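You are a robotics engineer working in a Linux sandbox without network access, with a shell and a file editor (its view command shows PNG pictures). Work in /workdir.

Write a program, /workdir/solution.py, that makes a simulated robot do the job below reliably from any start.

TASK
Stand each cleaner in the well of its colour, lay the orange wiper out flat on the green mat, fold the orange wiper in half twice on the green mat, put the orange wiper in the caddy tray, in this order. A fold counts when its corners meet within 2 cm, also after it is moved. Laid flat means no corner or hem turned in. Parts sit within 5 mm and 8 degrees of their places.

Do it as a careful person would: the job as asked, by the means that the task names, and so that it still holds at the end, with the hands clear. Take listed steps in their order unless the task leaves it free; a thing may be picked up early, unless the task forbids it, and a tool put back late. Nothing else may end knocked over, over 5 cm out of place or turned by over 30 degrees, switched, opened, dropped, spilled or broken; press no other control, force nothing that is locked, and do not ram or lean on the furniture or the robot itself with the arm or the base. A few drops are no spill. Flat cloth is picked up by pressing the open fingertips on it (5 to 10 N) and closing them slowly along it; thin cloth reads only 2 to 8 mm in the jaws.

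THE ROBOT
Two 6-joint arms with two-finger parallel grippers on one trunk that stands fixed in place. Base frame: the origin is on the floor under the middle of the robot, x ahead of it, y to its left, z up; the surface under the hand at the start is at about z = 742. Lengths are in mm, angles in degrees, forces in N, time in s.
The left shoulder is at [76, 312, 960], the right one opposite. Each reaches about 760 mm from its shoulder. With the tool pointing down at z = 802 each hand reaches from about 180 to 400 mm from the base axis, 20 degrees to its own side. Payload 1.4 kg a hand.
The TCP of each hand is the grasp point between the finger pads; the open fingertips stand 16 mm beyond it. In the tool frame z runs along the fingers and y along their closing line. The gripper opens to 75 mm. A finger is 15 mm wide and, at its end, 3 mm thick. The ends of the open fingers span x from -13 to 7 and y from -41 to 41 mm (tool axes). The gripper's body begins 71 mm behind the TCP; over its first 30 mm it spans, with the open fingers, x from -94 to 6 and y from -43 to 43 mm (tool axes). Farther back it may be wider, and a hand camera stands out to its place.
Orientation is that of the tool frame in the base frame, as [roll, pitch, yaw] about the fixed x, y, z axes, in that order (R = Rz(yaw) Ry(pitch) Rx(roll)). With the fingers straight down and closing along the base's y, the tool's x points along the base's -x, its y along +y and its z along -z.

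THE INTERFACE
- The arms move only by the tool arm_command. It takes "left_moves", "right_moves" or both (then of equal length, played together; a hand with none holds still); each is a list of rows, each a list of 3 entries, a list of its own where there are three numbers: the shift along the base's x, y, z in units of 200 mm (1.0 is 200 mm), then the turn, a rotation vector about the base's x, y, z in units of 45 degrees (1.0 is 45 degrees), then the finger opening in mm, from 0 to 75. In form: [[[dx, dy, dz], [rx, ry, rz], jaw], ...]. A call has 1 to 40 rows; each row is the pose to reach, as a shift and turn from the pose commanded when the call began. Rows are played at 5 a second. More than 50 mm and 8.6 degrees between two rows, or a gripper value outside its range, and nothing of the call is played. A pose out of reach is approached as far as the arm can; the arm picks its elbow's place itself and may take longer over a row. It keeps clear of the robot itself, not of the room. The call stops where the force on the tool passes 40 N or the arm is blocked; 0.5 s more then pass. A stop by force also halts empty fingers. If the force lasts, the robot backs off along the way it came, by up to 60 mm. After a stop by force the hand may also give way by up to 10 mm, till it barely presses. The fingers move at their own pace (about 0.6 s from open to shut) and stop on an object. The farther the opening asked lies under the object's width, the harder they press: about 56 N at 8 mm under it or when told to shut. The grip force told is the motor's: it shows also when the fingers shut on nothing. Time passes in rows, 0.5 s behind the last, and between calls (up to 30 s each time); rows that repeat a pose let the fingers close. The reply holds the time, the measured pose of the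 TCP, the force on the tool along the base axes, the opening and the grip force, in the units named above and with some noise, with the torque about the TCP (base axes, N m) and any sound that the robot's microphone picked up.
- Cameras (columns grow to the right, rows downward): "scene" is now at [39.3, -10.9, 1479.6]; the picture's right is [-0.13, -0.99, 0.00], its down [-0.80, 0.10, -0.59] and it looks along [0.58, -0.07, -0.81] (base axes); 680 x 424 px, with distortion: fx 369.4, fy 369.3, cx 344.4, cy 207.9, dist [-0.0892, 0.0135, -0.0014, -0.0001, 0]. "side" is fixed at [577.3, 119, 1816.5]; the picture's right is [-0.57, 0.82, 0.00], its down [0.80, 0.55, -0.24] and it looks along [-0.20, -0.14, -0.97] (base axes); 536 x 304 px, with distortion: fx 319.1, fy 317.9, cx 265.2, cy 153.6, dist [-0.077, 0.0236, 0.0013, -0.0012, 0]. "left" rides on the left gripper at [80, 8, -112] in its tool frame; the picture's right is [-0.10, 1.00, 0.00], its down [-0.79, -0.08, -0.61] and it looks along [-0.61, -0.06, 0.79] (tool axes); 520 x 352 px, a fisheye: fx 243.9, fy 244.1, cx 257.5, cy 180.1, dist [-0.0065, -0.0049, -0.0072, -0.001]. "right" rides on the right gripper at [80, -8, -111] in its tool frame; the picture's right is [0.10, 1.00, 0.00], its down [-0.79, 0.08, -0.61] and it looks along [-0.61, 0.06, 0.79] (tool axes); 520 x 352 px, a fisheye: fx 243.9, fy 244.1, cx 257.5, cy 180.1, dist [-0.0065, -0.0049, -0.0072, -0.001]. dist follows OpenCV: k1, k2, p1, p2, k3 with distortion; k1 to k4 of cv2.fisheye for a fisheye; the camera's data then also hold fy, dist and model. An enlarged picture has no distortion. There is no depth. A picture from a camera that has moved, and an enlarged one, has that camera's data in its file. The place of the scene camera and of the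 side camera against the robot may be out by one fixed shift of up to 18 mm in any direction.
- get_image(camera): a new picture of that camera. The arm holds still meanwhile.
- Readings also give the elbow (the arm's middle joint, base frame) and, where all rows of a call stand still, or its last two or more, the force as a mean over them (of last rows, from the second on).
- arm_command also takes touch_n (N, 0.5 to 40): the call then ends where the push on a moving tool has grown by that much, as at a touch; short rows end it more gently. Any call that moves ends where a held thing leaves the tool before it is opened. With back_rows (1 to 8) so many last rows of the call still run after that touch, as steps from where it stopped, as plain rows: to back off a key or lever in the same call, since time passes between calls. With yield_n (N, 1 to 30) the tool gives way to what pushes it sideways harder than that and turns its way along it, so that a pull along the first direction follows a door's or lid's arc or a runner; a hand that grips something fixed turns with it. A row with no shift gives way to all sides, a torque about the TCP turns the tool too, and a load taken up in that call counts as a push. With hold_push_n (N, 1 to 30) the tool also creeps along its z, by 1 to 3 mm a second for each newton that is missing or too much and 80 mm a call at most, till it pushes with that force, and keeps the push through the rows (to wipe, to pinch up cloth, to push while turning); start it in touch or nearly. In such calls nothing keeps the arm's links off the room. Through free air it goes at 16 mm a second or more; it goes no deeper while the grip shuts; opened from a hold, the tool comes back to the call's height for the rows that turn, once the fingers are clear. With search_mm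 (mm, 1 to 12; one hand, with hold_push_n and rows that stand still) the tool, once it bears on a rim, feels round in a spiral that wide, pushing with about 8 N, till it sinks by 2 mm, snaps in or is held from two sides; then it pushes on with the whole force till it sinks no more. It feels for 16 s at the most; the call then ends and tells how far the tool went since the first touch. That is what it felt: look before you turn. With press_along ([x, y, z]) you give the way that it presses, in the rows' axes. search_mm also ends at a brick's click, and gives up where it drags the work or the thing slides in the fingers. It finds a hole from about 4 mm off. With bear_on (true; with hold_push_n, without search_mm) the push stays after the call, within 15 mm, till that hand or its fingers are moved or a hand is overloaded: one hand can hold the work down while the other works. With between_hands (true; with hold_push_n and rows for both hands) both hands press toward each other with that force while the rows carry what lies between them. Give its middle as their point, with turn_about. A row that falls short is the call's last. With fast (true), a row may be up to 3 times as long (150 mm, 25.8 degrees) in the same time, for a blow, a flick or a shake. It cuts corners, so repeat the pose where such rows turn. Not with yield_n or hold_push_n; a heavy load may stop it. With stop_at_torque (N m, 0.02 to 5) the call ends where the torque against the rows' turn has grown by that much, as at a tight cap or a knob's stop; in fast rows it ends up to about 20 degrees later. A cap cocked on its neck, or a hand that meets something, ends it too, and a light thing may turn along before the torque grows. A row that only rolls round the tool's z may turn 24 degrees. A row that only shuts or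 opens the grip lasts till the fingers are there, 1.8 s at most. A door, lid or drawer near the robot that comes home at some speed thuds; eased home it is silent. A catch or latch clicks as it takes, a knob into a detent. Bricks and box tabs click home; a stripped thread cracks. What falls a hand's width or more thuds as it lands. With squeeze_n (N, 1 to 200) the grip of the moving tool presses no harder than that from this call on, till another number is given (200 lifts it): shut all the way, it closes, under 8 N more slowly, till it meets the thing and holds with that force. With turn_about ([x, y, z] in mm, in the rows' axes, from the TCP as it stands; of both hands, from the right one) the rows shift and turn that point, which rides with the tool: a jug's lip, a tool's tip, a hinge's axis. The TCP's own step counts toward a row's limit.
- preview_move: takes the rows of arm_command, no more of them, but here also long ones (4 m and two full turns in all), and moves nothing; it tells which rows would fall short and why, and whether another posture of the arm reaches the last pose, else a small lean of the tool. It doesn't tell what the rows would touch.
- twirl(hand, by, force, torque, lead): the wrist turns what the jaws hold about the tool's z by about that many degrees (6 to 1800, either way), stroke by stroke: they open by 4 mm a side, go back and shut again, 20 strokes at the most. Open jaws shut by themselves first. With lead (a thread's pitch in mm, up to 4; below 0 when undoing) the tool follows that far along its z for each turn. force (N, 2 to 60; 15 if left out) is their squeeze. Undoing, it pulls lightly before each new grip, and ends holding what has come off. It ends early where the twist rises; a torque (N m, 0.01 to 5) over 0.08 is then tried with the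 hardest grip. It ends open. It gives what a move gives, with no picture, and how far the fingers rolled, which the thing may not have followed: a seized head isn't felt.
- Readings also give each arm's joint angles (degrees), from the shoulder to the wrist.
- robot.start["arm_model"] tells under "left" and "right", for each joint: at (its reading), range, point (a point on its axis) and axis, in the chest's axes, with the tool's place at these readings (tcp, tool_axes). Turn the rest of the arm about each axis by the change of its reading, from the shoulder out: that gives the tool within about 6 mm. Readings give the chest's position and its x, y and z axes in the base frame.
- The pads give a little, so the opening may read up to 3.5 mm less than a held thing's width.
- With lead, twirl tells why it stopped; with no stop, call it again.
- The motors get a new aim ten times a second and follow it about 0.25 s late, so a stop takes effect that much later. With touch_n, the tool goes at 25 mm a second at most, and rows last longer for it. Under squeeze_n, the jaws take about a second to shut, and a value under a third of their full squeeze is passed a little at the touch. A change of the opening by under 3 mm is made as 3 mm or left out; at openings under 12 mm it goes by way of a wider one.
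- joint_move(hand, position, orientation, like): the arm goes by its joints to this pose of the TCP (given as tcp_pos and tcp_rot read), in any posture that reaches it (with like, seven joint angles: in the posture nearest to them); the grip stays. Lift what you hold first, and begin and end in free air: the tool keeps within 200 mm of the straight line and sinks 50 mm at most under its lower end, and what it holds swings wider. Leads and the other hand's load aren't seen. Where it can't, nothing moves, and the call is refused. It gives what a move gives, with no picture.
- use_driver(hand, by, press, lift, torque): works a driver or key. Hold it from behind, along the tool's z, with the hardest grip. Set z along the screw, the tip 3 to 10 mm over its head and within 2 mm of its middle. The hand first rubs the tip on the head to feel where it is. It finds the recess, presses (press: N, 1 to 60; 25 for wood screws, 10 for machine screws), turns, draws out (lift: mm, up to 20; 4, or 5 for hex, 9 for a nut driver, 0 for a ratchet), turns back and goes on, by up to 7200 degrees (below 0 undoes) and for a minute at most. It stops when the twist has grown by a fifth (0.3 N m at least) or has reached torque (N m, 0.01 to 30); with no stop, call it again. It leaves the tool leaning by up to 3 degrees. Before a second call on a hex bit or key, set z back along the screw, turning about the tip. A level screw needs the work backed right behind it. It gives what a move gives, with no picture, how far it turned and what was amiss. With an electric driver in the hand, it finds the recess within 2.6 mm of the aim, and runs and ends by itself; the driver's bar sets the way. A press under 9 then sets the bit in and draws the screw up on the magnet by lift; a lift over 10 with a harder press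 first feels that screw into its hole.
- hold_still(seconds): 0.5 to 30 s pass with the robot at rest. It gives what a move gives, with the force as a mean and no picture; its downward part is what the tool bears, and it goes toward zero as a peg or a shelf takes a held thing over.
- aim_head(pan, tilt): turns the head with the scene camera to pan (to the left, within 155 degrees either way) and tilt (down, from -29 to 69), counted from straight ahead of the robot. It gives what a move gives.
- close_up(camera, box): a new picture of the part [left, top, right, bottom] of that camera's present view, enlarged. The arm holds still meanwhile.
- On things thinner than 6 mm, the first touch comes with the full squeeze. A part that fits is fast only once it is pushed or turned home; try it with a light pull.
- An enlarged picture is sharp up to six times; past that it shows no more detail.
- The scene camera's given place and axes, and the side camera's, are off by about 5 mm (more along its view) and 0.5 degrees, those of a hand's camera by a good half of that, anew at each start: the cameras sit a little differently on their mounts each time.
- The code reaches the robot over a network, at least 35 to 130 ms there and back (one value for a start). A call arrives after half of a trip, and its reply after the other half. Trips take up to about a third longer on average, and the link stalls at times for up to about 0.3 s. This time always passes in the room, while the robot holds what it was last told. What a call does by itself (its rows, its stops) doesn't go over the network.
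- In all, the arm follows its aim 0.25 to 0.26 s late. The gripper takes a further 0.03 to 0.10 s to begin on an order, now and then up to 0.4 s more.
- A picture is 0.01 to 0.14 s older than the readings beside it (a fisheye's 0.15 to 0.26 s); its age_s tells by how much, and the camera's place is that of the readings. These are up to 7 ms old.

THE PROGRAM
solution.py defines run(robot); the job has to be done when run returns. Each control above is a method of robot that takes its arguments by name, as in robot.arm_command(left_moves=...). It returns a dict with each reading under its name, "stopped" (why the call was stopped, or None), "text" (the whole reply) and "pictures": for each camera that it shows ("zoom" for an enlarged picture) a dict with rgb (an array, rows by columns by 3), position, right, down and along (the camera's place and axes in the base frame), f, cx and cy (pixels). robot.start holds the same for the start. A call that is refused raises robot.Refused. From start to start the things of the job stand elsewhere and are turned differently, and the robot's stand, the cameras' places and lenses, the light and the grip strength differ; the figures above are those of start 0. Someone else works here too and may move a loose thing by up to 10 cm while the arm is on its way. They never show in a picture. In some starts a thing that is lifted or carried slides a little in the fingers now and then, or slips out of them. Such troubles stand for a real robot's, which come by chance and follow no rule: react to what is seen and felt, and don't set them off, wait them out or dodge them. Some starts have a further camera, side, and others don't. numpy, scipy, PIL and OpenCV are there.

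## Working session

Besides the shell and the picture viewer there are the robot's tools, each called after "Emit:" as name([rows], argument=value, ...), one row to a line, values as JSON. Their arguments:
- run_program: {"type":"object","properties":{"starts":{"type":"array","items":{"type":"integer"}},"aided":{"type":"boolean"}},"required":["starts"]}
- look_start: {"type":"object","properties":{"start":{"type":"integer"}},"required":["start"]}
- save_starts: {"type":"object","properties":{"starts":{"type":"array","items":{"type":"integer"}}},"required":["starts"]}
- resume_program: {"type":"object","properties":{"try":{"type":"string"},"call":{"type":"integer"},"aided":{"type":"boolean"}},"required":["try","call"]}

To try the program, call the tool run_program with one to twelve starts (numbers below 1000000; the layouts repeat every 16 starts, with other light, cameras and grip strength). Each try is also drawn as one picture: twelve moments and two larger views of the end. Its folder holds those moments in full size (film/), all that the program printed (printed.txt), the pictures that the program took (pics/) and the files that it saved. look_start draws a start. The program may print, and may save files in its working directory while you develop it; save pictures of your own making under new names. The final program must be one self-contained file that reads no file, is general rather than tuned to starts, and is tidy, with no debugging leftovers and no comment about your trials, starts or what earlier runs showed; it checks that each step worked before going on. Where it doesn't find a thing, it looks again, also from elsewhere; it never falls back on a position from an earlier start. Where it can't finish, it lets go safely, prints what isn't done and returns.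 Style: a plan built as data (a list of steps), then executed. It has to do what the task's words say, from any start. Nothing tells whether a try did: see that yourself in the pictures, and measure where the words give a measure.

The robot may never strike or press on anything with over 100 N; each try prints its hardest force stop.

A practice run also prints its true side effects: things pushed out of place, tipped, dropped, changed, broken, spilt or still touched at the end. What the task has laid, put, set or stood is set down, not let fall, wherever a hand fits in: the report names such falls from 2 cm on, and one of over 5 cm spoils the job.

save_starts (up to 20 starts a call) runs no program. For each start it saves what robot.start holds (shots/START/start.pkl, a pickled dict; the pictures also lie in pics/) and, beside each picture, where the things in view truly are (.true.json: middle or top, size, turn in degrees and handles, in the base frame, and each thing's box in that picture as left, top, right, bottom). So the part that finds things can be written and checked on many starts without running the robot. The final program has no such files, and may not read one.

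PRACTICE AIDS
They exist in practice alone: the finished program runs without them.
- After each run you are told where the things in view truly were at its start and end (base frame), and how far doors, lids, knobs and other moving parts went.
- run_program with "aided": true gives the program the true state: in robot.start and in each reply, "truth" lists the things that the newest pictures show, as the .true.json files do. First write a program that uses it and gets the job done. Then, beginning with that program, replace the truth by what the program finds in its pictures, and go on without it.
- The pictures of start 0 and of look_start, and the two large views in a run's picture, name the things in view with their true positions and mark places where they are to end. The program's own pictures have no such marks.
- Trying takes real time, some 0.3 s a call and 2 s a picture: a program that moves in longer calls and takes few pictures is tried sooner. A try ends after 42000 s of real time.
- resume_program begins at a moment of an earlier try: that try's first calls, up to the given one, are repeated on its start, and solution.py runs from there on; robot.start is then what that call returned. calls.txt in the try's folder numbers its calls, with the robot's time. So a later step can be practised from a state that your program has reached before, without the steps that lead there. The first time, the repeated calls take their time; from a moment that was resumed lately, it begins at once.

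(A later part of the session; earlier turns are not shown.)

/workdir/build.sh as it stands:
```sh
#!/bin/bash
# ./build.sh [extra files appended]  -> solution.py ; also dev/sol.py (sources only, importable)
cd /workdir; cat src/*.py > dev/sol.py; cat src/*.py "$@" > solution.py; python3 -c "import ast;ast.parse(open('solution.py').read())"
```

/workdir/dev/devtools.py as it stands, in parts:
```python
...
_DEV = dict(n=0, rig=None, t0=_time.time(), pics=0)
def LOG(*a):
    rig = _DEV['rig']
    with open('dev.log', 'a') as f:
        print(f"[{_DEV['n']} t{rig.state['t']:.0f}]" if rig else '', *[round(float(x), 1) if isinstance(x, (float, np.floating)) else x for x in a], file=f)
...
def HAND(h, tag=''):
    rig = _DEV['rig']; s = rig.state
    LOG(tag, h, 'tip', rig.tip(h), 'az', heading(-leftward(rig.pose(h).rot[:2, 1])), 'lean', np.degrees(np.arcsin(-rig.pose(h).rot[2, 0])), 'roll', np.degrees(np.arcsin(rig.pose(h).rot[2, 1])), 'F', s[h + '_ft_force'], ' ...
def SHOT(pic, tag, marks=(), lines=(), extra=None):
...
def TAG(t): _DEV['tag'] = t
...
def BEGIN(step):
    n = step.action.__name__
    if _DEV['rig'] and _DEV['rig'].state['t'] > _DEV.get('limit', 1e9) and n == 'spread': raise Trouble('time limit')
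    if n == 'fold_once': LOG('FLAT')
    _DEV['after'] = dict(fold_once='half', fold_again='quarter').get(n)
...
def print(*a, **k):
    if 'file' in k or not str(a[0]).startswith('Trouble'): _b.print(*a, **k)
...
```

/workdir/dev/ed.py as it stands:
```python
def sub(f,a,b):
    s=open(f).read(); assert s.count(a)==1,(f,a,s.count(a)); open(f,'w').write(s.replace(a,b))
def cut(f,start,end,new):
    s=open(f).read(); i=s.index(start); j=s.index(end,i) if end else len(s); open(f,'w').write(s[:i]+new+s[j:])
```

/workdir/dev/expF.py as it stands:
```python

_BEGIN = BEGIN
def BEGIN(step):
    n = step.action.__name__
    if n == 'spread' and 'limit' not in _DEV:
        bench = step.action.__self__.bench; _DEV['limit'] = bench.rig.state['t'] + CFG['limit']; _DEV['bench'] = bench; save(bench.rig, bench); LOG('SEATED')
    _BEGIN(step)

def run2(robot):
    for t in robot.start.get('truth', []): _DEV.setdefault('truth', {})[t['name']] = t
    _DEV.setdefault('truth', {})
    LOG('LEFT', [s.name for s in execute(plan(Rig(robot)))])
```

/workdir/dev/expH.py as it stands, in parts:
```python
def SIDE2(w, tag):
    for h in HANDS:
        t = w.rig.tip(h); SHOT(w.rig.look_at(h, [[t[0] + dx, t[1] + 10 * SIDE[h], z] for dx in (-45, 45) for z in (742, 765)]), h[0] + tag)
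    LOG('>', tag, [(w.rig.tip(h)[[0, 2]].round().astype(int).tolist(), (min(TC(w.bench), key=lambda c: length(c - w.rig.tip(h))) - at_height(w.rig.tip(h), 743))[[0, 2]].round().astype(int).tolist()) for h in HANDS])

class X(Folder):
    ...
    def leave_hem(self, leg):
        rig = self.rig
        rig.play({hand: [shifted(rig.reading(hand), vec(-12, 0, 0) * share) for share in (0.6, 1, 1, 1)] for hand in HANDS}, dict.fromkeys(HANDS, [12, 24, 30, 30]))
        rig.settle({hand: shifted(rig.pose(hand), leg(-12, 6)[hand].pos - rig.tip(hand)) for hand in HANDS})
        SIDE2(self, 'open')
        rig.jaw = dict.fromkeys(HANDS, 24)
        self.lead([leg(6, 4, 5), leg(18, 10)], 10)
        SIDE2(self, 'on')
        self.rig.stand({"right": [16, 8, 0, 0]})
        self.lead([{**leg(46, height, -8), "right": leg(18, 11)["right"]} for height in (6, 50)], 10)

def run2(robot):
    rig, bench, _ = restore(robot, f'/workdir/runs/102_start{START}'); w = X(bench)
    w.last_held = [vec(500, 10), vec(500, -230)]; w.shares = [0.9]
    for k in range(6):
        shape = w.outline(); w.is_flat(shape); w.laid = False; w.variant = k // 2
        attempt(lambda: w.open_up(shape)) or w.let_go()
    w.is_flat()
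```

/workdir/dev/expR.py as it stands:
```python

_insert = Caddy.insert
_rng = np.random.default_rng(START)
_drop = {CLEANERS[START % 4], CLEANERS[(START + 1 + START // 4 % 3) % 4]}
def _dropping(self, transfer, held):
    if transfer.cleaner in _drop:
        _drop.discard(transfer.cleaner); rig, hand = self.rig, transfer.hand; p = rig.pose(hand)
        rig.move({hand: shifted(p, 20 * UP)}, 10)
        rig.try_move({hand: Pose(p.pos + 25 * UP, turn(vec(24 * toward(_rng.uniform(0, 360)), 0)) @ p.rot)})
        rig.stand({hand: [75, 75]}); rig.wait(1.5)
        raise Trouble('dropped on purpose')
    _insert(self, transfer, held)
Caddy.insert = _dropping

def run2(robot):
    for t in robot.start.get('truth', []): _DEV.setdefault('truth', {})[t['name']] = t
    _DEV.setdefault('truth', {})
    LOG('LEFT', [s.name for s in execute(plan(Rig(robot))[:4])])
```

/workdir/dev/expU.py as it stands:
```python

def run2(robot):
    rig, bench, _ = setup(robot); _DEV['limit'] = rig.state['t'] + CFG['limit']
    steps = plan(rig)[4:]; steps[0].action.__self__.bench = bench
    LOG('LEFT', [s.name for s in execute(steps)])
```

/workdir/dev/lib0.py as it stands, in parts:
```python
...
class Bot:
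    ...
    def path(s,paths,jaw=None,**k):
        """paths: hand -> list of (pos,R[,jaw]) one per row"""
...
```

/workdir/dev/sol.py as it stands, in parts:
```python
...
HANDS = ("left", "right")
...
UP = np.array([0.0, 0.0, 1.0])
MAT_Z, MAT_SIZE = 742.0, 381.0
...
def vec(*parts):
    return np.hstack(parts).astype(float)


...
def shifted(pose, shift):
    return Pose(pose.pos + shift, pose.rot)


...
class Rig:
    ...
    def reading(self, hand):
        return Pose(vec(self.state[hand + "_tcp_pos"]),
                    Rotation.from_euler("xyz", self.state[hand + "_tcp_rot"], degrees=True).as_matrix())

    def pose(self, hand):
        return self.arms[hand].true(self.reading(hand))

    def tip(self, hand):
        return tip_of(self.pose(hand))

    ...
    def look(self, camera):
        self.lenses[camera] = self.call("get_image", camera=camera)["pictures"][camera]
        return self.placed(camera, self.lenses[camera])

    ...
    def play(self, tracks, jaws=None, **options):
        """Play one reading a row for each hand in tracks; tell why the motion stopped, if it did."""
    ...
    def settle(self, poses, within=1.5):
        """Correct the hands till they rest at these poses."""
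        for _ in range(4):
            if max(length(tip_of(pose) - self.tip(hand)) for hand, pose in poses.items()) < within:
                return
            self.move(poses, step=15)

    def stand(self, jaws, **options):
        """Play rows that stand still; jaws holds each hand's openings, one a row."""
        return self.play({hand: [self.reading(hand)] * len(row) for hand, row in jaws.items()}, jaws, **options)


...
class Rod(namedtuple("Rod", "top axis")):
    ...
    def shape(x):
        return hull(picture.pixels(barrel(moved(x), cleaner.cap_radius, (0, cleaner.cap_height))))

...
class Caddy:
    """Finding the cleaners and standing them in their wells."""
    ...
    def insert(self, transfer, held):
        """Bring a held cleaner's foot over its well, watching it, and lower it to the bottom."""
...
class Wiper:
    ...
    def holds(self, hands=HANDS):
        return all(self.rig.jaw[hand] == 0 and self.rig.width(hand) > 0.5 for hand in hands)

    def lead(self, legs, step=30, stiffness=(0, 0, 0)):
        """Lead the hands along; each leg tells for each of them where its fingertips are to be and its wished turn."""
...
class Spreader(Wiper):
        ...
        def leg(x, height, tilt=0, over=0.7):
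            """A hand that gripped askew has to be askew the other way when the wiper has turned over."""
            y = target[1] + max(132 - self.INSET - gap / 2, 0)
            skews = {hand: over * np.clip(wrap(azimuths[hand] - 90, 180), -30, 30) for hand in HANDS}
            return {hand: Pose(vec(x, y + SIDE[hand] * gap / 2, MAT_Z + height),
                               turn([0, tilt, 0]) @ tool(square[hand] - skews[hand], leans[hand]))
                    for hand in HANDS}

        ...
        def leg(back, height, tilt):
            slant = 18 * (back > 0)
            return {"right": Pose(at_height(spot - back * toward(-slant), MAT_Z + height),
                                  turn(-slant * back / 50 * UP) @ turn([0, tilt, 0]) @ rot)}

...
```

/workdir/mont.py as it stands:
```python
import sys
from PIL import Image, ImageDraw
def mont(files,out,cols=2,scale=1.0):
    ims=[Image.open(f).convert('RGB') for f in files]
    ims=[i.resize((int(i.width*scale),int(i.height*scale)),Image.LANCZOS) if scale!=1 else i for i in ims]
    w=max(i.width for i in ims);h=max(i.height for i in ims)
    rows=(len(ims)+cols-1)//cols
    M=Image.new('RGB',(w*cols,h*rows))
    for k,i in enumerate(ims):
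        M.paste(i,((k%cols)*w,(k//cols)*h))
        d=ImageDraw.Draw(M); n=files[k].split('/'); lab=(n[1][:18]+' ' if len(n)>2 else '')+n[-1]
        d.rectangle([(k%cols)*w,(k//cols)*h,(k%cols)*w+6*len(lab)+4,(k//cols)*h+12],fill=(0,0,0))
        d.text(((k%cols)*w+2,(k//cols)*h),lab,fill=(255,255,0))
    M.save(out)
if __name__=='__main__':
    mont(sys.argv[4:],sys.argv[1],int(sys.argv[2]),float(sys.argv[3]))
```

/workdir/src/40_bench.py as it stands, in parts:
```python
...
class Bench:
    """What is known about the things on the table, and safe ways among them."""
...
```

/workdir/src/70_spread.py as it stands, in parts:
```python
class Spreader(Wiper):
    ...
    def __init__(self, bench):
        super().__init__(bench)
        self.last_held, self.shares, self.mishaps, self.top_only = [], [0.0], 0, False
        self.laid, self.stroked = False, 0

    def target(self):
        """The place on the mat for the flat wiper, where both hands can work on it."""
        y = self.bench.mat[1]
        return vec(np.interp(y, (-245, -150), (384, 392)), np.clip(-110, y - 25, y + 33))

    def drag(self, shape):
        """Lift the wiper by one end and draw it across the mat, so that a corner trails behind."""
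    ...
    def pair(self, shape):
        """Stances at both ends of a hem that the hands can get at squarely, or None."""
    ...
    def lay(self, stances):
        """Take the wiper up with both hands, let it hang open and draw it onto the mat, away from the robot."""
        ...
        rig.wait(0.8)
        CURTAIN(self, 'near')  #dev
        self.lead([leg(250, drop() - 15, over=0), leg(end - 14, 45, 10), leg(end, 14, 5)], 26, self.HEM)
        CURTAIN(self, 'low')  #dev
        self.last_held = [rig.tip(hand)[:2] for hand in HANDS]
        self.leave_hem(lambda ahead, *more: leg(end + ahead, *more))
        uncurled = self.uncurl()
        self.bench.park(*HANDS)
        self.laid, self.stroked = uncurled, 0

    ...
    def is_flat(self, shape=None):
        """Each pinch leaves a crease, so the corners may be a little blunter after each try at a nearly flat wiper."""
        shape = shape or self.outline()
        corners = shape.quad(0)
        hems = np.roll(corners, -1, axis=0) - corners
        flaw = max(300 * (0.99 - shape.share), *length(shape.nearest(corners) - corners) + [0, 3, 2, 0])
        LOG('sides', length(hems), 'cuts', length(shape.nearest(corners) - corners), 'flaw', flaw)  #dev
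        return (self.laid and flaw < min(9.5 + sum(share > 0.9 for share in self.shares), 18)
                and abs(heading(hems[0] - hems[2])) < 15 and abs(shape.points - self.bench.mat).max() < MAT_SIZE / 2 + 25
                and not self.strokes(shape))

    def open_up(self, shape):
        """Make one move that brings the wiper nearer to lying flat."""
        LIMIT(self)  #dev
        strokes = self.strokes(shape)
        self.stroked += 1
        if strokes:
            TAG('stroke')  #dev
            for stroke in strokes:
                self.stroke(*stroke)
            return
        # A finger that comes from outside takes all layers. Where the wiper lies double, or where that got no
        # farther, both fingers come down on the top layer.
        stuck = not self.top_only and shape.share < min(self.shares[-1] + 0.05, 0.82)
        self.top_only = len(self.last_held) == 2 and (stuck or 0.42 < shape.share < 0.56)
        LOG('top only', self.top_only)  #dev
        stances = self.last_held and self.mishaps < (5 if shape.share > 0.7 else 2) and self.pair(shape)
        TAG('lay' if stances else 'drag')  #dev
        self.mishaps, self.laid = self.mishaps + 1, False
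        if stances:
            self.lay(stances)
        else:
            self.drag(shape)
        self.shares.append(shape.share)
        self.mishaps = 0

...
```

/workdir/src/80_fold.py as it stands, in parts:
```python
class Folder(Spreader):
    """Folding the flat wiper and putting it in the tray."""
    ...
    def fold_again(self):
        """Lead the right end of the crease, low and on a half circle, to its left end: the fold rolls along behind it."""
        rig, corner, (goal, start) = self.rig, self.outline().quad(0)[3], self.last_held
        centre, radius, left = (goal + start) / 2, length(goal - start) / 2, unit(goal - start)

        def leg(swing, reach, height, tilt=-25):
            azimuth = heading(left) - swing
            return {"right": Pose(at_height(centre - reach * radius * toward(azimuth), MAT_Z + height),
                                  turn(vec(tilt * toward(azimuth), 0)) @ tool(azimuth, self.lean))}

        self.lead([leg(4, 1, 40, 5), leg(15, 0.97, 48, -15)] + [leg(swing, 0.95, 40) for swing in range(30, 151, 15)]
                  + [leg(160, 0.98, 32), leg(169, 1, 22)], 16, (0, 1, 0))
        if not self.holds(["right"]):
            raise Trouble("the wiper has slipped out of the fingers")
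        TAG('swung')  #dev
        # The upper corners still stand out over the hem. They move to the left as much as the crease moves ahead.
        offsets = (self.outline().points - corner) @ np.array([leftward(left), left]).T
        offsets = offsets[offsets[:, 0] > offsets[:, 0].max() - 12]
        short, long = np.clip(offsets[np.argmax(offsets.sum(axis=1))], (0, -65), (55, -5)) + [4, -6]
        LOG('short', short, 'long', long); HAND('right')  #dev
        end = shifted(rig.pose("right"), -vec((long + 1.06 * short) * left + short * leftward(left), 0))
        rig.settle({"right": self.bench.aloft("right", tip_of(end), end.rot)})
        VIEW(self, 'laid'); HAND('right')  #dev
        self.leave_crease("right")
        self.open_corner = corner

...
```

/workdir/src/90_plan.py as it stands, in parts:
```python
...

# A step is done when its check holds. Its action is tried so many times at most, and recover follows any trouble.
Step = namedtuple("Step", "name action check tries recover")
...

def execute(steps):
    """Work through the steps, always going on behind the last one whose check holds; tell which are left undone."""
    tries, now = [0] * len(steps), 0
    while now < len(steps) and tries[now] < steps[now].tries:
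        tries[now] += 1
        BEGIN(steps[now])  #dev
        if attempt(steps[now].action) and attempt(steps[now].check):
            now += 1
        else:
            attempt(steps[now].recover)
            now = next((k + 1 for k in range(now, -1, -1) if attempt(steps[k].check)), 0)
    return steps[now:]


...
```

View /workdir/v/m.png

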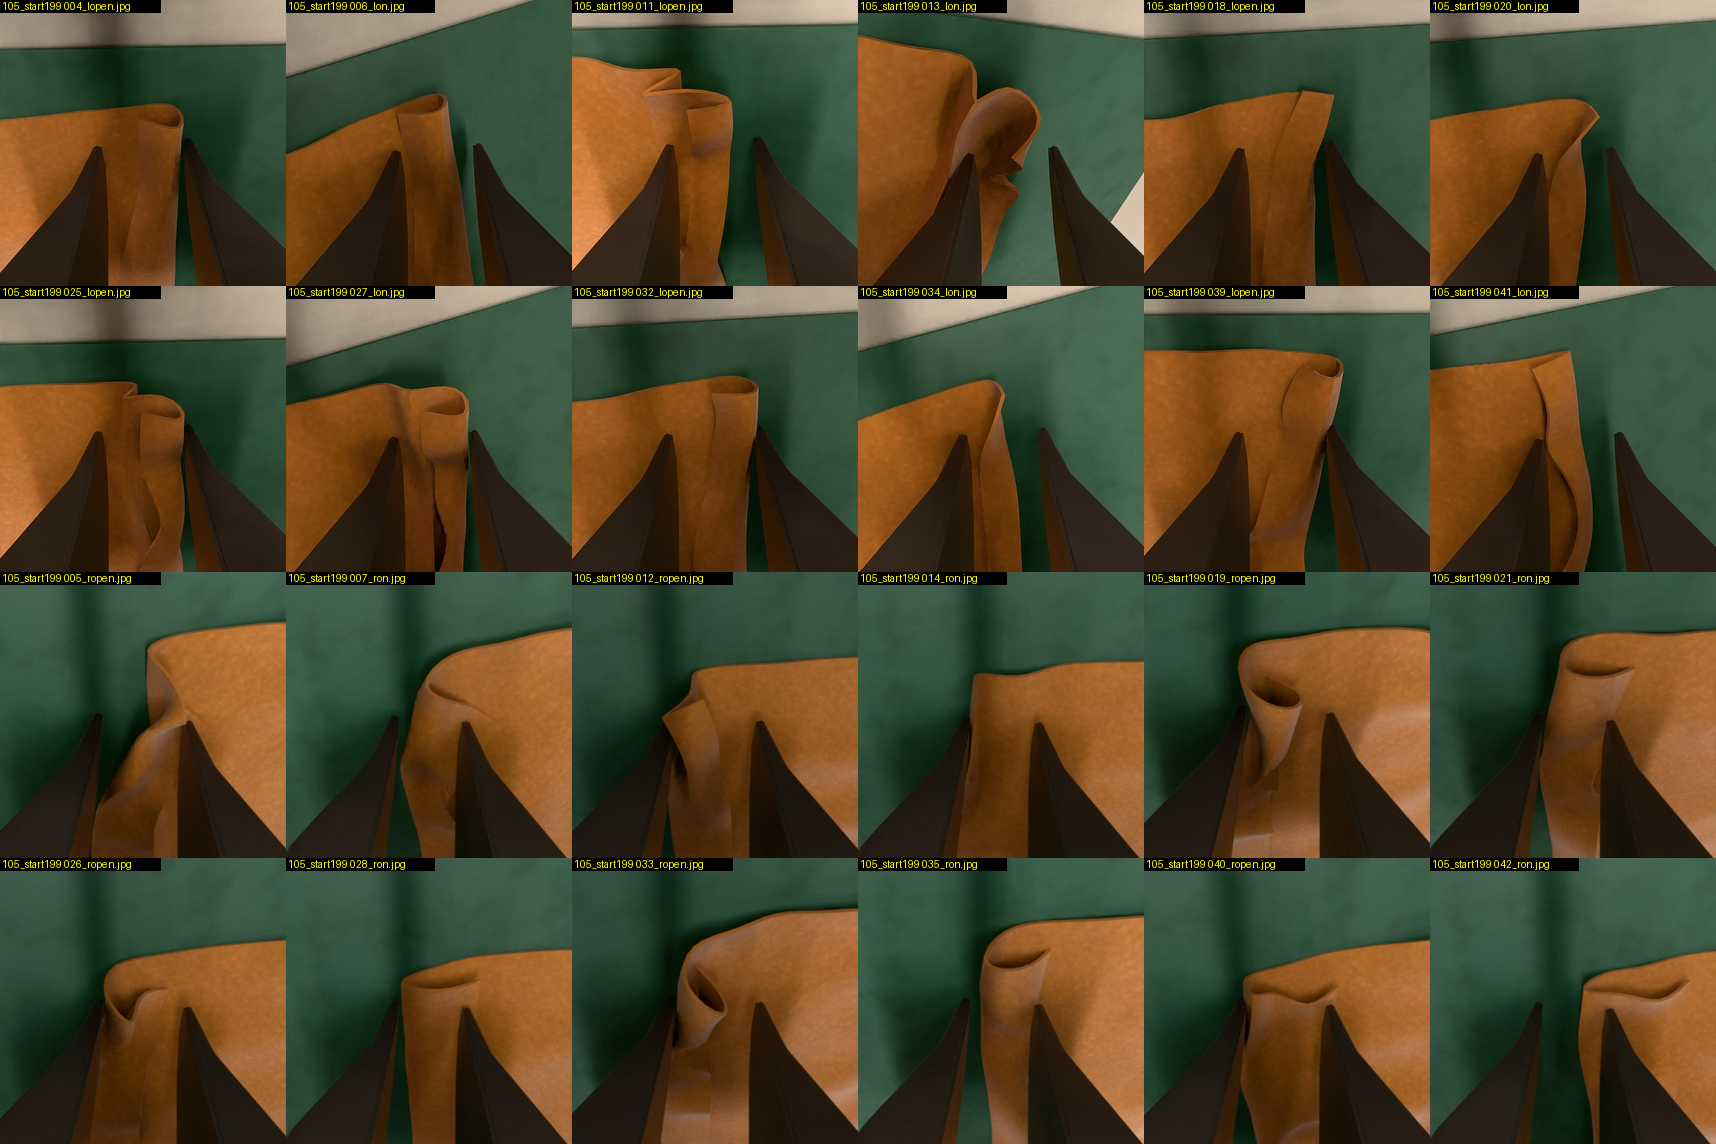

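```bash
cd /workdir; python - <<'E'
import sys; sys.path.insert(0, 'dev')
from ed import *
cut('dev/expH.py', "        rig.play({hand: [shifted", "def run2", '''        rig.play({hand: [shifted(rig.reading(hand), vec(-9 * (hand == 'left'), 0, 0) * share) for share in (0.6, 1, 1)] for hand in HANDS}, dict(left=[12, 24, 30], right=[12, 24, 24]))
        rig.settle({hand: shifted(rig.pose(hand), (MAT_Z + 10 - rig.tip(hand)[2]) * UP) for hand in HANDS})
        SIDE2(self, 'open')
        self.lead([{**leg(18, 9, 5), 'right': leg(18, 11)['right']}], 10)
        SIDE2(self, 'on')
        self.rig.stand({"right": [16, 8, 0, 0]})
        self.lead([{**leg(46, height, -8), "right": leg(18, 11)["right"]} for height in (6, 50)], 10)

''')
sub('dev/expH.py', "range(6)", "range(10)")
E
./build.sh dev/devtools.py dev/setup.py dev/expH.py
```

```text
(no output)
```

Emit:
resume_program(try="102_start199", call=346, aided=true)

```text
start 199: the program ran to its end; ended at 1243 s after 330 calls; force stops 0; side effects: none; picture: runs/106_start199/film.png
truly, at the start (base frame, mm): contact cleaner can middle [645.0, 67.0, 802.0], turned -102.0 degrees; alcohol bottle middle [666.0, 193.0, 790.0], turned 33.0 degrees; swab tube middle [633.0, 260.0, 785.0], turned -95.0 degrees; grease pen middle [547.0, 226.0, 795.0], turned -104.0 degrees; orange wiper middle [417.0, -176.0, 760.0], its own corners [[520.0, -158.0, 743.0], [464.0, -223.0, 743.0], [378.0, -210.0, 743.0], [403.0, -65.0, 752.0]], 25% lying open; green mat top [410.0, -145.0, 742.0], turned 90.0 degrees; caddy tray top [344.0, 180.0, 744.0], turned 90.0 degrees; blue lead middle [344.0, 483.0, 743.0]; black lead middle [344.0, 381.0, 743.0]; brown lead middle [344.0, 585.0, 743.0]; blue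 plug middle [472.0, 459.0, 746.0], turned -90.0 degrees; blue plug middle [472.0, 507.0, 746.0], turned -90.0 degrees; black plug middle [472.0, 405.0, 746.0], turned -90.0 degrees; brown plug middle [472.0, 561.0, 746.0], turned -90.0 degrees; black plug middle [472.0, 357.0, 746.0], turned -90.0 degrees; brown plug middle [472.0, 609.0, 746.0], turned -90.0 degrees
truly, at the end (base frame, mm): contact cleaner can middle [473.0, 247.0, 807.0], turned -141.0 degrees; alcohol bottle middle [474.0, 193.0, 795.0], turned -36.0 degrees; swab tube middle [473.0, 147.0, 790.0], turned -165.0 degrees; grease pen middle [473.0, 108.0, 800.0], turned -114.0 degrees; orange wiper middle [377.0, -119.0, 744.0], its own corners [[503.0, -257.0, 746.0], [491.0, 27.0, 748.0], [227.0, 24.0, 743.0], [247.0, -258.0, 746.0]], 90% lying open; green mat top [410.0, -145.0, 742.0], turned 90.0 degrees; caddy tray top [344.0, 180.0, 744.0], turned 90.0 degrees; blue lead middle [344.0, 483.0, 743.0]; black lead middle [344.0, 381.0, 743.0]; brown lead middle [344.0, 585.0, 743.0]; blue plug middle [472.0, 459.0, 746.0], turned -90.0 degrees; blue plug middle [472.0, 507.0, 746.0], turned -90.0 degrees; blue work t-shirt middle [424.0, -666.0, 786.0], its own corners (two of the hem, then the upper outer ends) [[522.0, -709.0, 742.0], [490.0, -690.0, 741.0], [520.0, -626.0, 770.0], [520.0, -641.0, 744.0]], the middle of its top edge [365.0, -645.0, 819.0], 12% lying open; black plug middle [472.0, 405.0, 746.0], turned -90.0 degrees; brown plug middle [472.0, 561.0, 746.0], turned -90.0 degrees; black plug middle [472.0, 357.0, 746.0], turned -90.0 degrees
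```

```bash
cd /workdir; grep -E "\] > |REGRIP|== lay|TROUB|CRASH" runs/106_start199/dev.log | sed -E 's/ C \[.*top/ top/; s/^\[[0-9 t]*\] //' | cut -c1-150 | tr '\n' ' ' | sed 's/> open/\n/g'; python mont.py v/m.png 5 0.5 $(ls runs/106_start199/my/*_lay.jpg | sort) 
```

```text
 [([488, 753], [-4, 6]), ([500, 752], [-37, 5])] > on [([515, 754], [-14, 4]), ([515, 750], [-46, 5])] REGRIP 1.8 == lay 0.888 top 778.0 open 0.89 
 [([488, 753], [-3, 15]), ([497, 752], [-3, 3])] > on [([517, 755], [-8, 9]), ([515, 749], [-19, 2])] REGRIP 2.2 == lay 0.976 top 759.0 open 0.96 
 [([492, 752], [-6, 4]), ([501, 752], [-20, 15])] > on [([517, 755], [-19, 6]), ([517, 753], [-17, 30])] REGRIP 1.8 == lay 0.897 top 758.0 open 0.91 
 [([489, 753], [2, 6]), ([498, 750], [-6, 4])] > on [([517, 753], [-13, 13]), ([517, 753], [-5, 10])] REGRIP 0.0 == lay 0.998 top 758.0 open 0.98 
 [([489, 752], [3, 1]), ([499, 752], [-20, 12])] > on [([518, 754], [-14, 4]), ([516, 751], [-25, 13])] REGRIP 0.0 == lay 0.848 top 769.0 open 0.86 
 [([491, 753], [5, 3]), ([498, 752], [-4, 5])] > on [([518, 754], [-18, 2]), ([516, 749], [-15, 4])] REGRIP 2.5 == lay 0.892 top 758.0 open 0.89 
 [([486, 753], [-6, 4]), ([500, 752], [-18, 11])] > on [([519, 757], [-24, 12]), ([515, 750], [-18, 14])] REGRIP 2.5 == lay 0.896 top 757.0 open 0.9 
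 [([488, 753], [3, 16]), ([501, 751], [-8, 2])] > on [([517, 756], [-2, 5]), ([516, 752], [-23, 2])] REGRIP 1.4 == lay 0.981 top 759.0 open 0.97 
 [([491, 753], [-1, 7]), ([500, 751], [-15, 3])] > on [([516, 755], [-19, 6]), ([519, 753], [-17, 19])] REGRIP 1.1 == lay 0.897 top 763.0 open 0.9 
 [([488, 754], [4, 3]), ([498, 750], [0, 1])] > on [([519, 755], [-22, 5]), ([517, 753], [-15, 1])] REGRIP 1.8 == lay 0.898 top 757.0 open 0.9 
```

View /workdir/v/m.png

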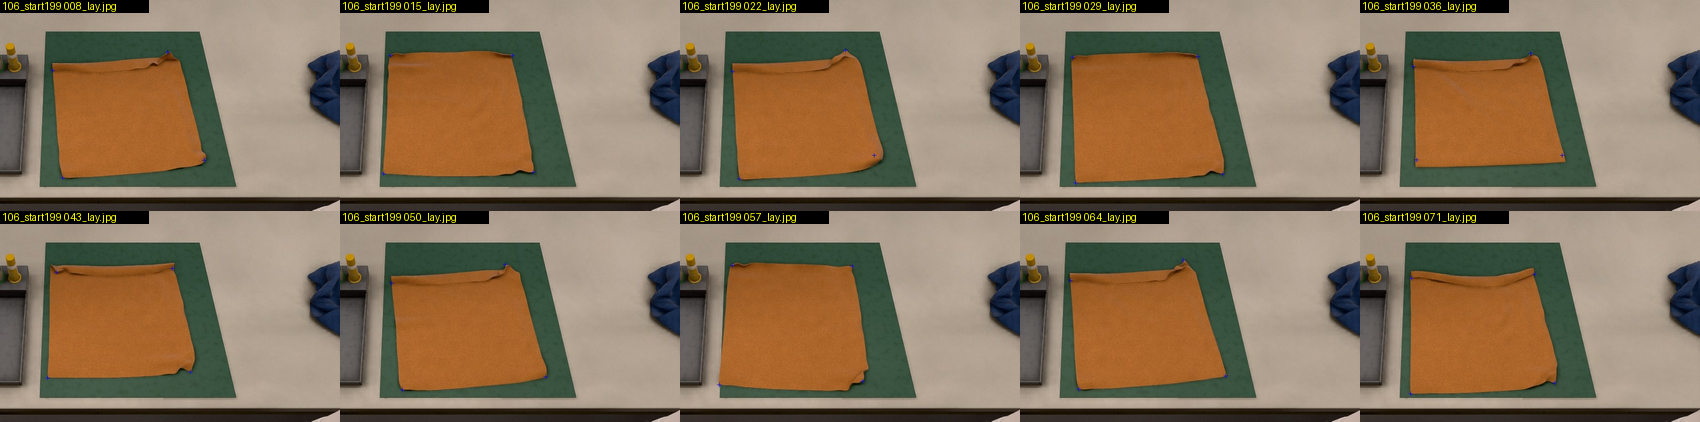

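```bash
cd /workdir; cat > dev/e1.py <<'E'
from ed import *
f = 'src/70_spread.py'
cut(f, "        self.last_held, self.shares, self.mishaps, self.top_only =", "\n    def target", '''        self.last_held = []  # where the hands have left it
        self.shares = [0.0]  # how open it lay before each move since the last drag
        self.mishaps, self.top_only = 0, False
        self.laid, self.stroked = False, 0
        self.wear = 0  # how often it has been pinched when nearly flat; each pinch leaves a crease
''')
sub(f, "self.laid, self.stroked = uncurled, 0", "self.laid, self.stroked = uncurled or self.wear > 9, 0")
sub(f, '''        """Each pinch leaves a crease, so the corners may be a little blunter after each try at a nearly flat wiper."""
''', '')
sub(f, "min(9.5 + sum(share > 0.9 for share in self.shares), 18)", "min(9.5 + self.wear, 18)")
cut(f, "        stances = self.last_held and self.mishaps", "        self.mishaps = 0", '''        patience = 3 if shape.share < 0.42 else 20
        stalled = len(self.shares) > patience and shape.share < self.shares[-patience] + 0.05
        stances = self.last_held and not stalled and self.mishaps < (5 if shape.share > 0.7 else 2) and self.pair(shape)
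        TAG('lay' if stances else 'drag')  #dev
        self.mishaps, self.laid = self.mishaps + 1, False
        if stances:
            self.lay(stances)
        else:
            self.drag(shape)
            self.shares = []
        self.shares.append(shape.share)
        self.wear += shape.share > 0.87
''')
sub('src/80_fold.py', "+ [4, -6]", "+ [3, -6]")
f = 'src/90_plan.py'
cut(f, "# A step is done", "def execute", '''# A step is done when its check holds. Its actions are tried so many times at most, and recover follows any trouble.
Step = namedtuple("Step", "name actions check tries recover")


def plan(rig):
    bench = Bench(rig)
    caddy, wiper = Caddy(bench), Folder(bench)
    return [
        Step("find the green mat", [bench.find_mat], lambda: bench.mat is not None, 3, bench.stand_back),
        Step("find the caddy", [caddy.survey], lambda: caddy.row is not None, 3, bench.stand_back),
        Step("true up the arms", [bench.true_arms], lambda: not bench.untrue, 4, bench.stand_back),
        Step("stand each cleaner in the well of its colour", [caddy.fill], caddy.is_full, 12, bench.stand_back),
        Step("lay the wiper out flat on the mat", [wiper.spread], wiper.is_flat, 32, wiper.let_go),
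        Step("fold the wiper in half", [wiper.fold_once], wiper.is_half, 20, wiper.let_go),
        Step("fold the wiper in half again", [wiper.fold_again], wiper.is_quarter, 12, wiper.let_go),
        Step("put the wiper in the tray", [caddy.survey, wiper.stow], wiper.is_stowed, 8, wiper.let_go),
    ]


def attempt(action):
    """Run an action; tell whether it went without trouble and did not answer no."""
    try:
        return action() in (None, True)
    except Trouble as trouble:
        print(f"Trouble: {trouble}.")
        LOG('TROUBLE', trouble); [HAND(h, 'trouble') for h in HANDS]; SHOT(_DEV['rig'].look('scene'), 'trouble'); TAG('trouble')  #dev
        return False


''')
sub(f, "if attempt(steps[now].action) and attempt(steps[now].check):", "if all(map(attempt, [*steps[now].actions, steps[now].check])):")
sub('dev/expF.py', "n = step.action.__name__", "n = step.actions[-1].__name__")
sub('dev/expF.py', "step.action.__self__", "step.actions[-1].__self__")
sub('dev/devtools.py', "n = step.action.__name__", "n = step.actions[-1].__name__")
E
PYTHONPATH=dev python dev/e1.py; sed -i 's/step\.action\./step.actions[-1]./g' dev/expU.py dev/expR.py; echo "CFG.update(limit=3600)" >> dev/devtools.py; cat src/40_bench.py | sed -n '1,49p;66,400p'
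```

```text
# ---------------------------------------------------------------- the bench

class Bench:
    """What is known about the things on the table, and safe ways among them."""

    TILTS = [at_height(tilt * toward(way), 0) for tilt in (0, 5, 10, 15, 21, 28, 35, 42, 50, 58, 66, 75, 85)
             for way in np.arange(0, 360, 20 if tilt else 360)]
    SWIVELS = np.outer((-70, -50, -35, -20, -10, 0, 10, 20, 35, 50, 70), UP)
    BENDS = (turn(TILTS)[:, None] @ turn(SWIVELS)).reshape(-1, 3, 3)
    BEND_TURNS = turn_between(np.eye(3), BENDS)
    BEND_COST = np.hypot(length(TILTS)[:, None], 1.3 * length(SWIVELS)).ravel()

    # Other people's things, from the middle of the mat: how far ahead and to the left, half the size, and the top.
    NEIGHBOURS = {"test box": (315, 890, (150, 400), 850), "contactor": (315, 960, (170, 400), 925),
                  "test chart": (350, 890, (110, 400), 1400), "shirts": (14, -800, (135, 405), 825)}

    def __init__(self, rig):
        self.rig = rig
        self.mat, self.mat_yaw, self.tray = None, 0.0, None
        self.things, self.untrue = dict(ROBOT_BODY), list(HANDS)

    def on_mat(self, ahead, left):
        axis = toward(self.mat_yaw)
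        return self.mat + np.multiply.outer(ahead, axis) + np.multiply.outer(left, leftward(axis))

    def obstacles(self, but=()):
        return [thing for name, thing in self.things.items() if name not in but]

    def cheapest(self, hand, poses, cost, body, walls=(), gap=12.0, after=None):
        """Of an array of poses, the one of least cost and risk that leaves a gap from body to everything, or None.

        The gap has to be there also on the way from the pose before."""
        order, best = np.argsort(cost)[:np.isfinite(cost).sum()], (np.inf, None)
        for part in np.split(order, np.arange(8, len(order), 48)):
            if not len(part) or cost[part[0]] >= best[0]:
                break
            some = Pose(poses.pos[part], poses.rot[part])
            way = [some] if after is None else [between(after, some, share) for share in (0.3, 0.55, 0.8, 1)]
            arm = self.rig.arms[hand]
            clear = np.min([arm.clearance(pose, body, self.obstacles()) for pose in way], axis=0)
            least = np.min([clear, clearance(some, body[body[:, 2] < -35], [TABLE])]
                           + [arm.clearance(some, body, [wall]) for wall in walls], axis=0)
            total = np.where(least > gap, cost[part] + 1.5 * np.maximum(26 - clear, 0), np.inf)
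            if total.min() < best[0]:
                best = total.min(), Pose(*(field[np.argmin(total)] for field in some))
        return best[1]

    def risk(self, arm, poses, body, but):
        """How little room each of an array of poses leaves to the things on the table."""
        return np.maximum(28 - arm.clearance(poses, body, self.obstacles(but)), 0) ** 2

    def way_up(self, hand, pose, height, body, but):
        """The pose at a height to which a straight way from this pose is the safest, and its risk."""
        arm, rise = self.rig.arms[hand], height - tip_of(pose)[2]
        if rise <= 0:
            return pose, 0.0
        shifts = at_height([back * toward(arm.bearing(pose.pos) + 180 + swerve) for swerve in (0, -45, 45)
                            for back in (0, 30, 60, 100, 140, 190, 240, -40, -80)], rise)
        ways = Pose(pose.pos + shifts[:, None] * np.linspace(0.125, 1, 8)[:, None], pose.rot)
        reached = arm.room(ways).min(axis=1) > min(arm.room(pose), 5) - 1
        if not reached.any():
            return self.aloft(hand, at_height(tip_of(pose), height), pose.rot, 4), 300.0
        risk = (self.risk(arm, Pose(ways.pos[reached], pose.rot), body, but).sum(axis=1)
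                + 0.3 * length(shifts[reached, :2]))
        return shifted(pose, shifts[reached][np.argmin(risk)]), risk.min()

    def route(self, hand, goal, load=(), but=()):
        """Waypoints that lead up, across and down to the goal, clear of everything."""
        arm, now = self.rig.arms[hand], self.rig.pose(hand)
        body = np.vstack([gripper_points(60), *load])
        best = np.inf, None
        for height in range(820, 1011, 20):
            (first, up), (last, down) = (self.way_up(hand, pose, height, body, but) for pose in (now, goal))
            for draw in (0, 35, 70, 115, 170):
                across = arm.swing_to(first, last, draw)
                way = stacked(across[:-1])
                lacks = np.maximum([30 - clearance(way, body, [TABLE]), 5 * (3 - arm.room(way))], 0) ** 2
                risk = 2 * (self.risk(arm, way, body, but).sum() + lacks.sum()) + up + down + height - 820 + draw / 2
                if risk < best[0]:
                    best = risk, [first] + across + [goal]
                if best[0] <= height - 800 + draw / 2:
                    break
            if best[0] <= height - 800:
                break
        return best[1]

    def travel(self, goals, jaws=None):
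        """Bring the hands to their goals, one after the other."""
        rig = self.rig
        for hand, goal in goals.items():
            other, things = rig.pose(OTHER[hand]), self.things
            self.things = {**things, **dict(enumerate(rig.arms[OTHER[hand]].limbs(other))),
                           "other hand": Cloud(placed(other, gripper_points(rig.jaw[OTHER[hand]])))}
            route, self.things = self.route(hand, goal), things
            rig.move({hand: route}, jaws=jaws)

    def park(self, *hands):
        """Raise the hands and draw them aside, out of the scene camera's way; one that is hemmed in goes last."""
        goals = {hand: Pose(vec(300, 490 * SIDE[hand], 960), tool(0, 0)) for hand in hands}
        goals = {hand: goal for hand, goal in goals.items() if length(goal.pos - self.rig.pose(hand).pos) > 15}
        try:
            self.travel(goals)
        except Trouble:
            self.travel(dict(reversed(goals.items())))

    def stand_back(self):
        self.park(*HANDS)

    def find_mat(self):
        """Turn the head to the mat, find its place and level the scene camera on it."""
        rig = self.rig
        self.stand_back()
        picture = Picture(rig.lenses["scene"])
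        for pan in (None, 0, -35, 35):
            if pan is not None:
                rig.call("aim_head", pan=pan, tilt=58)
                picture = rig.look("scene")
            border = mat_border(picture)
            if len(border) > 100:
                break
        else:
            raise Trouble("the green mat is not to be seen")
        rough = np.median(picture.places(border, MAT_Z), axis=0)
        rig.call("aim_head", pan=float(heading(rough + [100, 100])), tilt=58)
        picture = rig.look("scene")
        rays = picture.rays(mat_border(picture))
        centre, _, yaw = cv2.minAreaRect(np.float32(strike(picture.pos, rays, MAT_Z)))

        def misses(x):
            return mat_misfit(picture.pos + UP * x[3], rays @ turn(vec(x[4:], 0)).T, x[:2], x[2])

        x = robust_fit(misses, vec(centre, wrap(yaw, 90), 0, 0, 0), (20, 1.5), lambda x: vec(x[3] / 30, x[4:] * 3))
        if np.median(abs(misses(x))) > 1.5:
            raise Trouble("the green mat does not have the outline it should")
        self.mat, self.mat_yaw = x[:2], x[2]
        rig.scene_error = Pose(UP * x[3], turn(vec(x[4:], 0)))
        for name, (ahead, left, half, top) in self.NEIGHBOURS.items():
            self.things[name] = Block(self.on_mat(ahead, left), self.mat_yaw, half, TABLE_Z, top)

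    def true_arm(self, hand):
        """Find how far a hand lies from its readings, by its camera's views of the mat and of its own fingers."""
        rig, arm, views, brightness = self.rig, self.rig.arms[hand], [], 0
        for swerve, lean, height in ((55, 25, 930), (35, -5, 990), (5, 32, 935), (-10, 0, 930),
                                     (-35, 25, 990), (-60, 0, 950)):
            azimuth = arm.bearing(self.mat) + swerve * SIDE[hand]
            back = min((height - 640) * np.tan(np.radians(lean + 24)) - 90, 160)
            spot = self.mat - back * toward(azimuth)
            spot[0] = np.clip(spot[0], 270 + lean, 450)
            self.travel({hand: self.aloft(hand, at_height(spot, height), tool(azimuth, lean))}, {hand: 75})
            picture = Picture(rig.call("get_image", camera=hand)["pictures"][hand])
            brightness = np.maximum(brightness, picture.rgb.max(axis=-1))
            border = mat_border(picture)[::3]
            if len(border) > 40:
                views.append((rig.reading(hand), rig.mount(hand, picture), picture.rays(border) @ picture.rot))
        if len(views) < 3:
            raise Trouble(f"the {hand} hand's camera does not show the mat")
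        picture.pos, picture.rot = mount = rig.mount(hand, picture)
        ends = np.array([vec(5, side * (rig.width(hand) / 2 + 2.5), 16) for side in (-1, 1)])
        seen = np.array([finger_end(brightness, near) for near in picture.pixels(ends)])
        KEEP('calib_' + hand, dict(views=views, brightness=brightness, picture=picture.__dict__, ends=ends, seen=seen, mat=self.mat, yaw=self.mat_yaw))  #dev

        def misses(x):
            arm.errors = Arm.USUAL_ERRORS + x * Arm.ERROR_SPREAD
            cameras = [(arm.camera(read, mount), rays) for read, mount, rays in views]
            return vec(*[mat_misfit(eye.pos, rays @ eye.rot.T, self.mat, self.mat_yaw) for eye, rays in cameras])

        def prior(x):
            errors = x * Arm.ERROR_SPREAD
            picture.pos, picture.rot = mount.pos + errors[14:], turn(errors[11:14]) @ mount.rot
            return vec(x, (picture.pixels(ends) - seen).ravel() / 0.7)

        x = robust_fit(misses, np.zeros(len(Arm.ERROR_SPREAD)), (60, 15, 4), prior, weight=1 / 12)
        LOG(hand, len(views), 'errors', x, np.median(abs(misses(x))))  #dev
        if np.median(abs(misses(x))) > 4:
            raise Trouble(f"the {hand} hand's pictures do not agree with its readings")
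        self.park(hand)

    def true_arms(self):
        for hand in list(self.untrue):
            self.true_arm(hand)
            self.untrue.remove(hand)
```

```bash
cd /workdir; awk '/def find_fallen/,/def ways_in/' src/50_cleaners.py
```

```text
    def find_fallen(self, cleaner, camera, picture):
        """Where a cleaner lies, by closer looks at the patches of its colour in a camera's picture; or None."""
        labels, count = ndimage.label(mask_of(picture, cleaner.colour))
        patches = [picture.places(np.argwhere(labels == label)[:, ::-1], TABLE_Z + cleaner.radius) for label in 1 + np.arange(count)]
        places = [patch.mean(axis=0) for patch in patches if 3 < patch.std(axis=0).min() and length(patch.std(axis=0)) < 40]
        best = 0.8, None
        for place in sorted(places, key=lambda place: length(place - self.row.at(100, 0)[:2]))[:5]:
            ground = FLOOR_Z if abs(place - self.bench.tray[0]).max() < 96 else TABLE_Z
            closer = self.rig.look_at(camera, barrel(Rod(vec(place, ground), UP), cleaner.height + 15, (0, 30)))
            match, rod = sight_fallen(closer, cleaner, vec(place, ground + cleaner.radius))
            if match > best[0] and self.bench.things["wells"].distance(rod.at(vec(10, 45, 80))).min() > 0:
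                best = match, rod
        LOG('  fallen?', cleaner.colour, 100 * best[0], ERR(self.bench, cleaner, best[1]))  #dev
        return best[1]

    def locate(self, cleaner, camera, picture):
        """Take note of where a cleaner is; tell whether it was seen."""
        upright = self.find_upright(cleaner, camera, picture)
        fallen = None if upright else self.find_fallen(cleaner, camera, picture)
        LOG('survey', cleaner.colour, upright and upright.top, fallen, ERR(self.bench, cleaner, upright or fallen))  #dev
        self.rods.pop(cleaner, None)
        self.fallen.pop(cleaner, None)
        self.seated.discard(cleaner)
        if upright:
            self.rods[cleaner], self.bench.things[cleaner.name] = upright, self.post(cleaner, upright)
            if upright.top[2] == self.seat(cleaner).top[2]:
                self.seated.add(cleaner)
        if fallen:
            self.fallen[cleaner] = fallen
            self.bench.things[cleaner.name] = Link(fallen.at(8), fallen.at(cleaner.height - 8), cleaner.radius)
        return bool(upright or fallen)

    def search(self, cleaner):
        """Look for a cleaner from above, with the left hand's camera."""
        for ahead, left, azimuth in ((80, 60, -70), (80, -60, 60), (100, 0, 0), (-110, 40, -60)):
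            self.bench.travel({"left": self.bench.aloft("left", at_height(self.row.at(ahead, left), 940), tool(azimuth, -10))},
                              {"left": 75})
            self.rig.wait(0.5)
            if self.locate(cleaner, "left", self.rig.look("left")):
                return

    def survey(self):
        """Look for the caddy and the cleaners with the scene camera."""
        bench = self.bench
        area = at_height(bench.on_mat(vec(-60, -60, 450, 450), vec(-120, 560, -120, 560)), 800.0)
        picture = self.rig.look_at("scene", area)
        row = sight_wells(picture, self.row or Row(vec(bench.on_mat(60, 320), RIM_Z), bench.mat_yaw), 120,
                          CLEANERS, [(cleaner, self.seat(cleaner)) for cleaner in self.seated])
        if row is None and len(self.seated) < 2:
            raise Trouble("the caddy is not to be seen")
        row = row or self.row
        self.row = Row(vec(strike(picture.pos, row.middle - picture.pos, RIM_Z), RIM_Z), row.yaw)
        bench.tray = self.row.at(-131, -2)[:2], row.yaw
        for name, (ahead, left, half, top) in self.PARTS.items():
            bench.things[name] = Block(self.row.at(ahead, left)[:2], row.yaw, half, TABLE_Z, top)
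        for cleaner in CLEANERS:
            self.locate(cleaner, "scene", picture)
        SHOT(picture, 'survey', marks=[self.row.well(c) for c in CLEANERS] + [r.top for r in self.rods.values()])  #dev

    def ways_in(self, hand, cleaner, rod, opening, rise, others):
```

```bash
cd /workdir; sed -i 's/\[caddy.survey, wiper.stow\]/[caddy.is_full, wiper.stow]/' src/90_plan.py; ./build.sh dev/devtools.py dev/setup.py dev/expF.py; cd /tmp/dry && python k.py drag lay lay2 fold1 2>&1 | tail -8 | cut -c1-200
```

```text
   lay 46 s cpu 3 room/clear/gap/limb/tilt [ 10  14  93  99 -36]     
   lay2 46 s cpu 3 room/clear/gap/limb/tilt [  8  13  59  19 -32]     
   fold1 31 s cpu 2 room/clear/gap/limb/tilt [  1  22  66  11 -25] l[389 -24 786]    
(410, -145)
   drag 24 s cpu 1 room/clear/gap/limb/tilt [  9  48  99  99 -42]     
   lay 49 s cpu 3 room/clear/gap/limb/tilt [  9  15  63  37 -30]     
   lay2 45 s cpu 3 room/clear/gap/limb/tilt [  9  15  56  26 -33]     
   fold1 30 s cpu 2 room/clear/gap/limb/tilt [  9  26  85  28 -25]     
```

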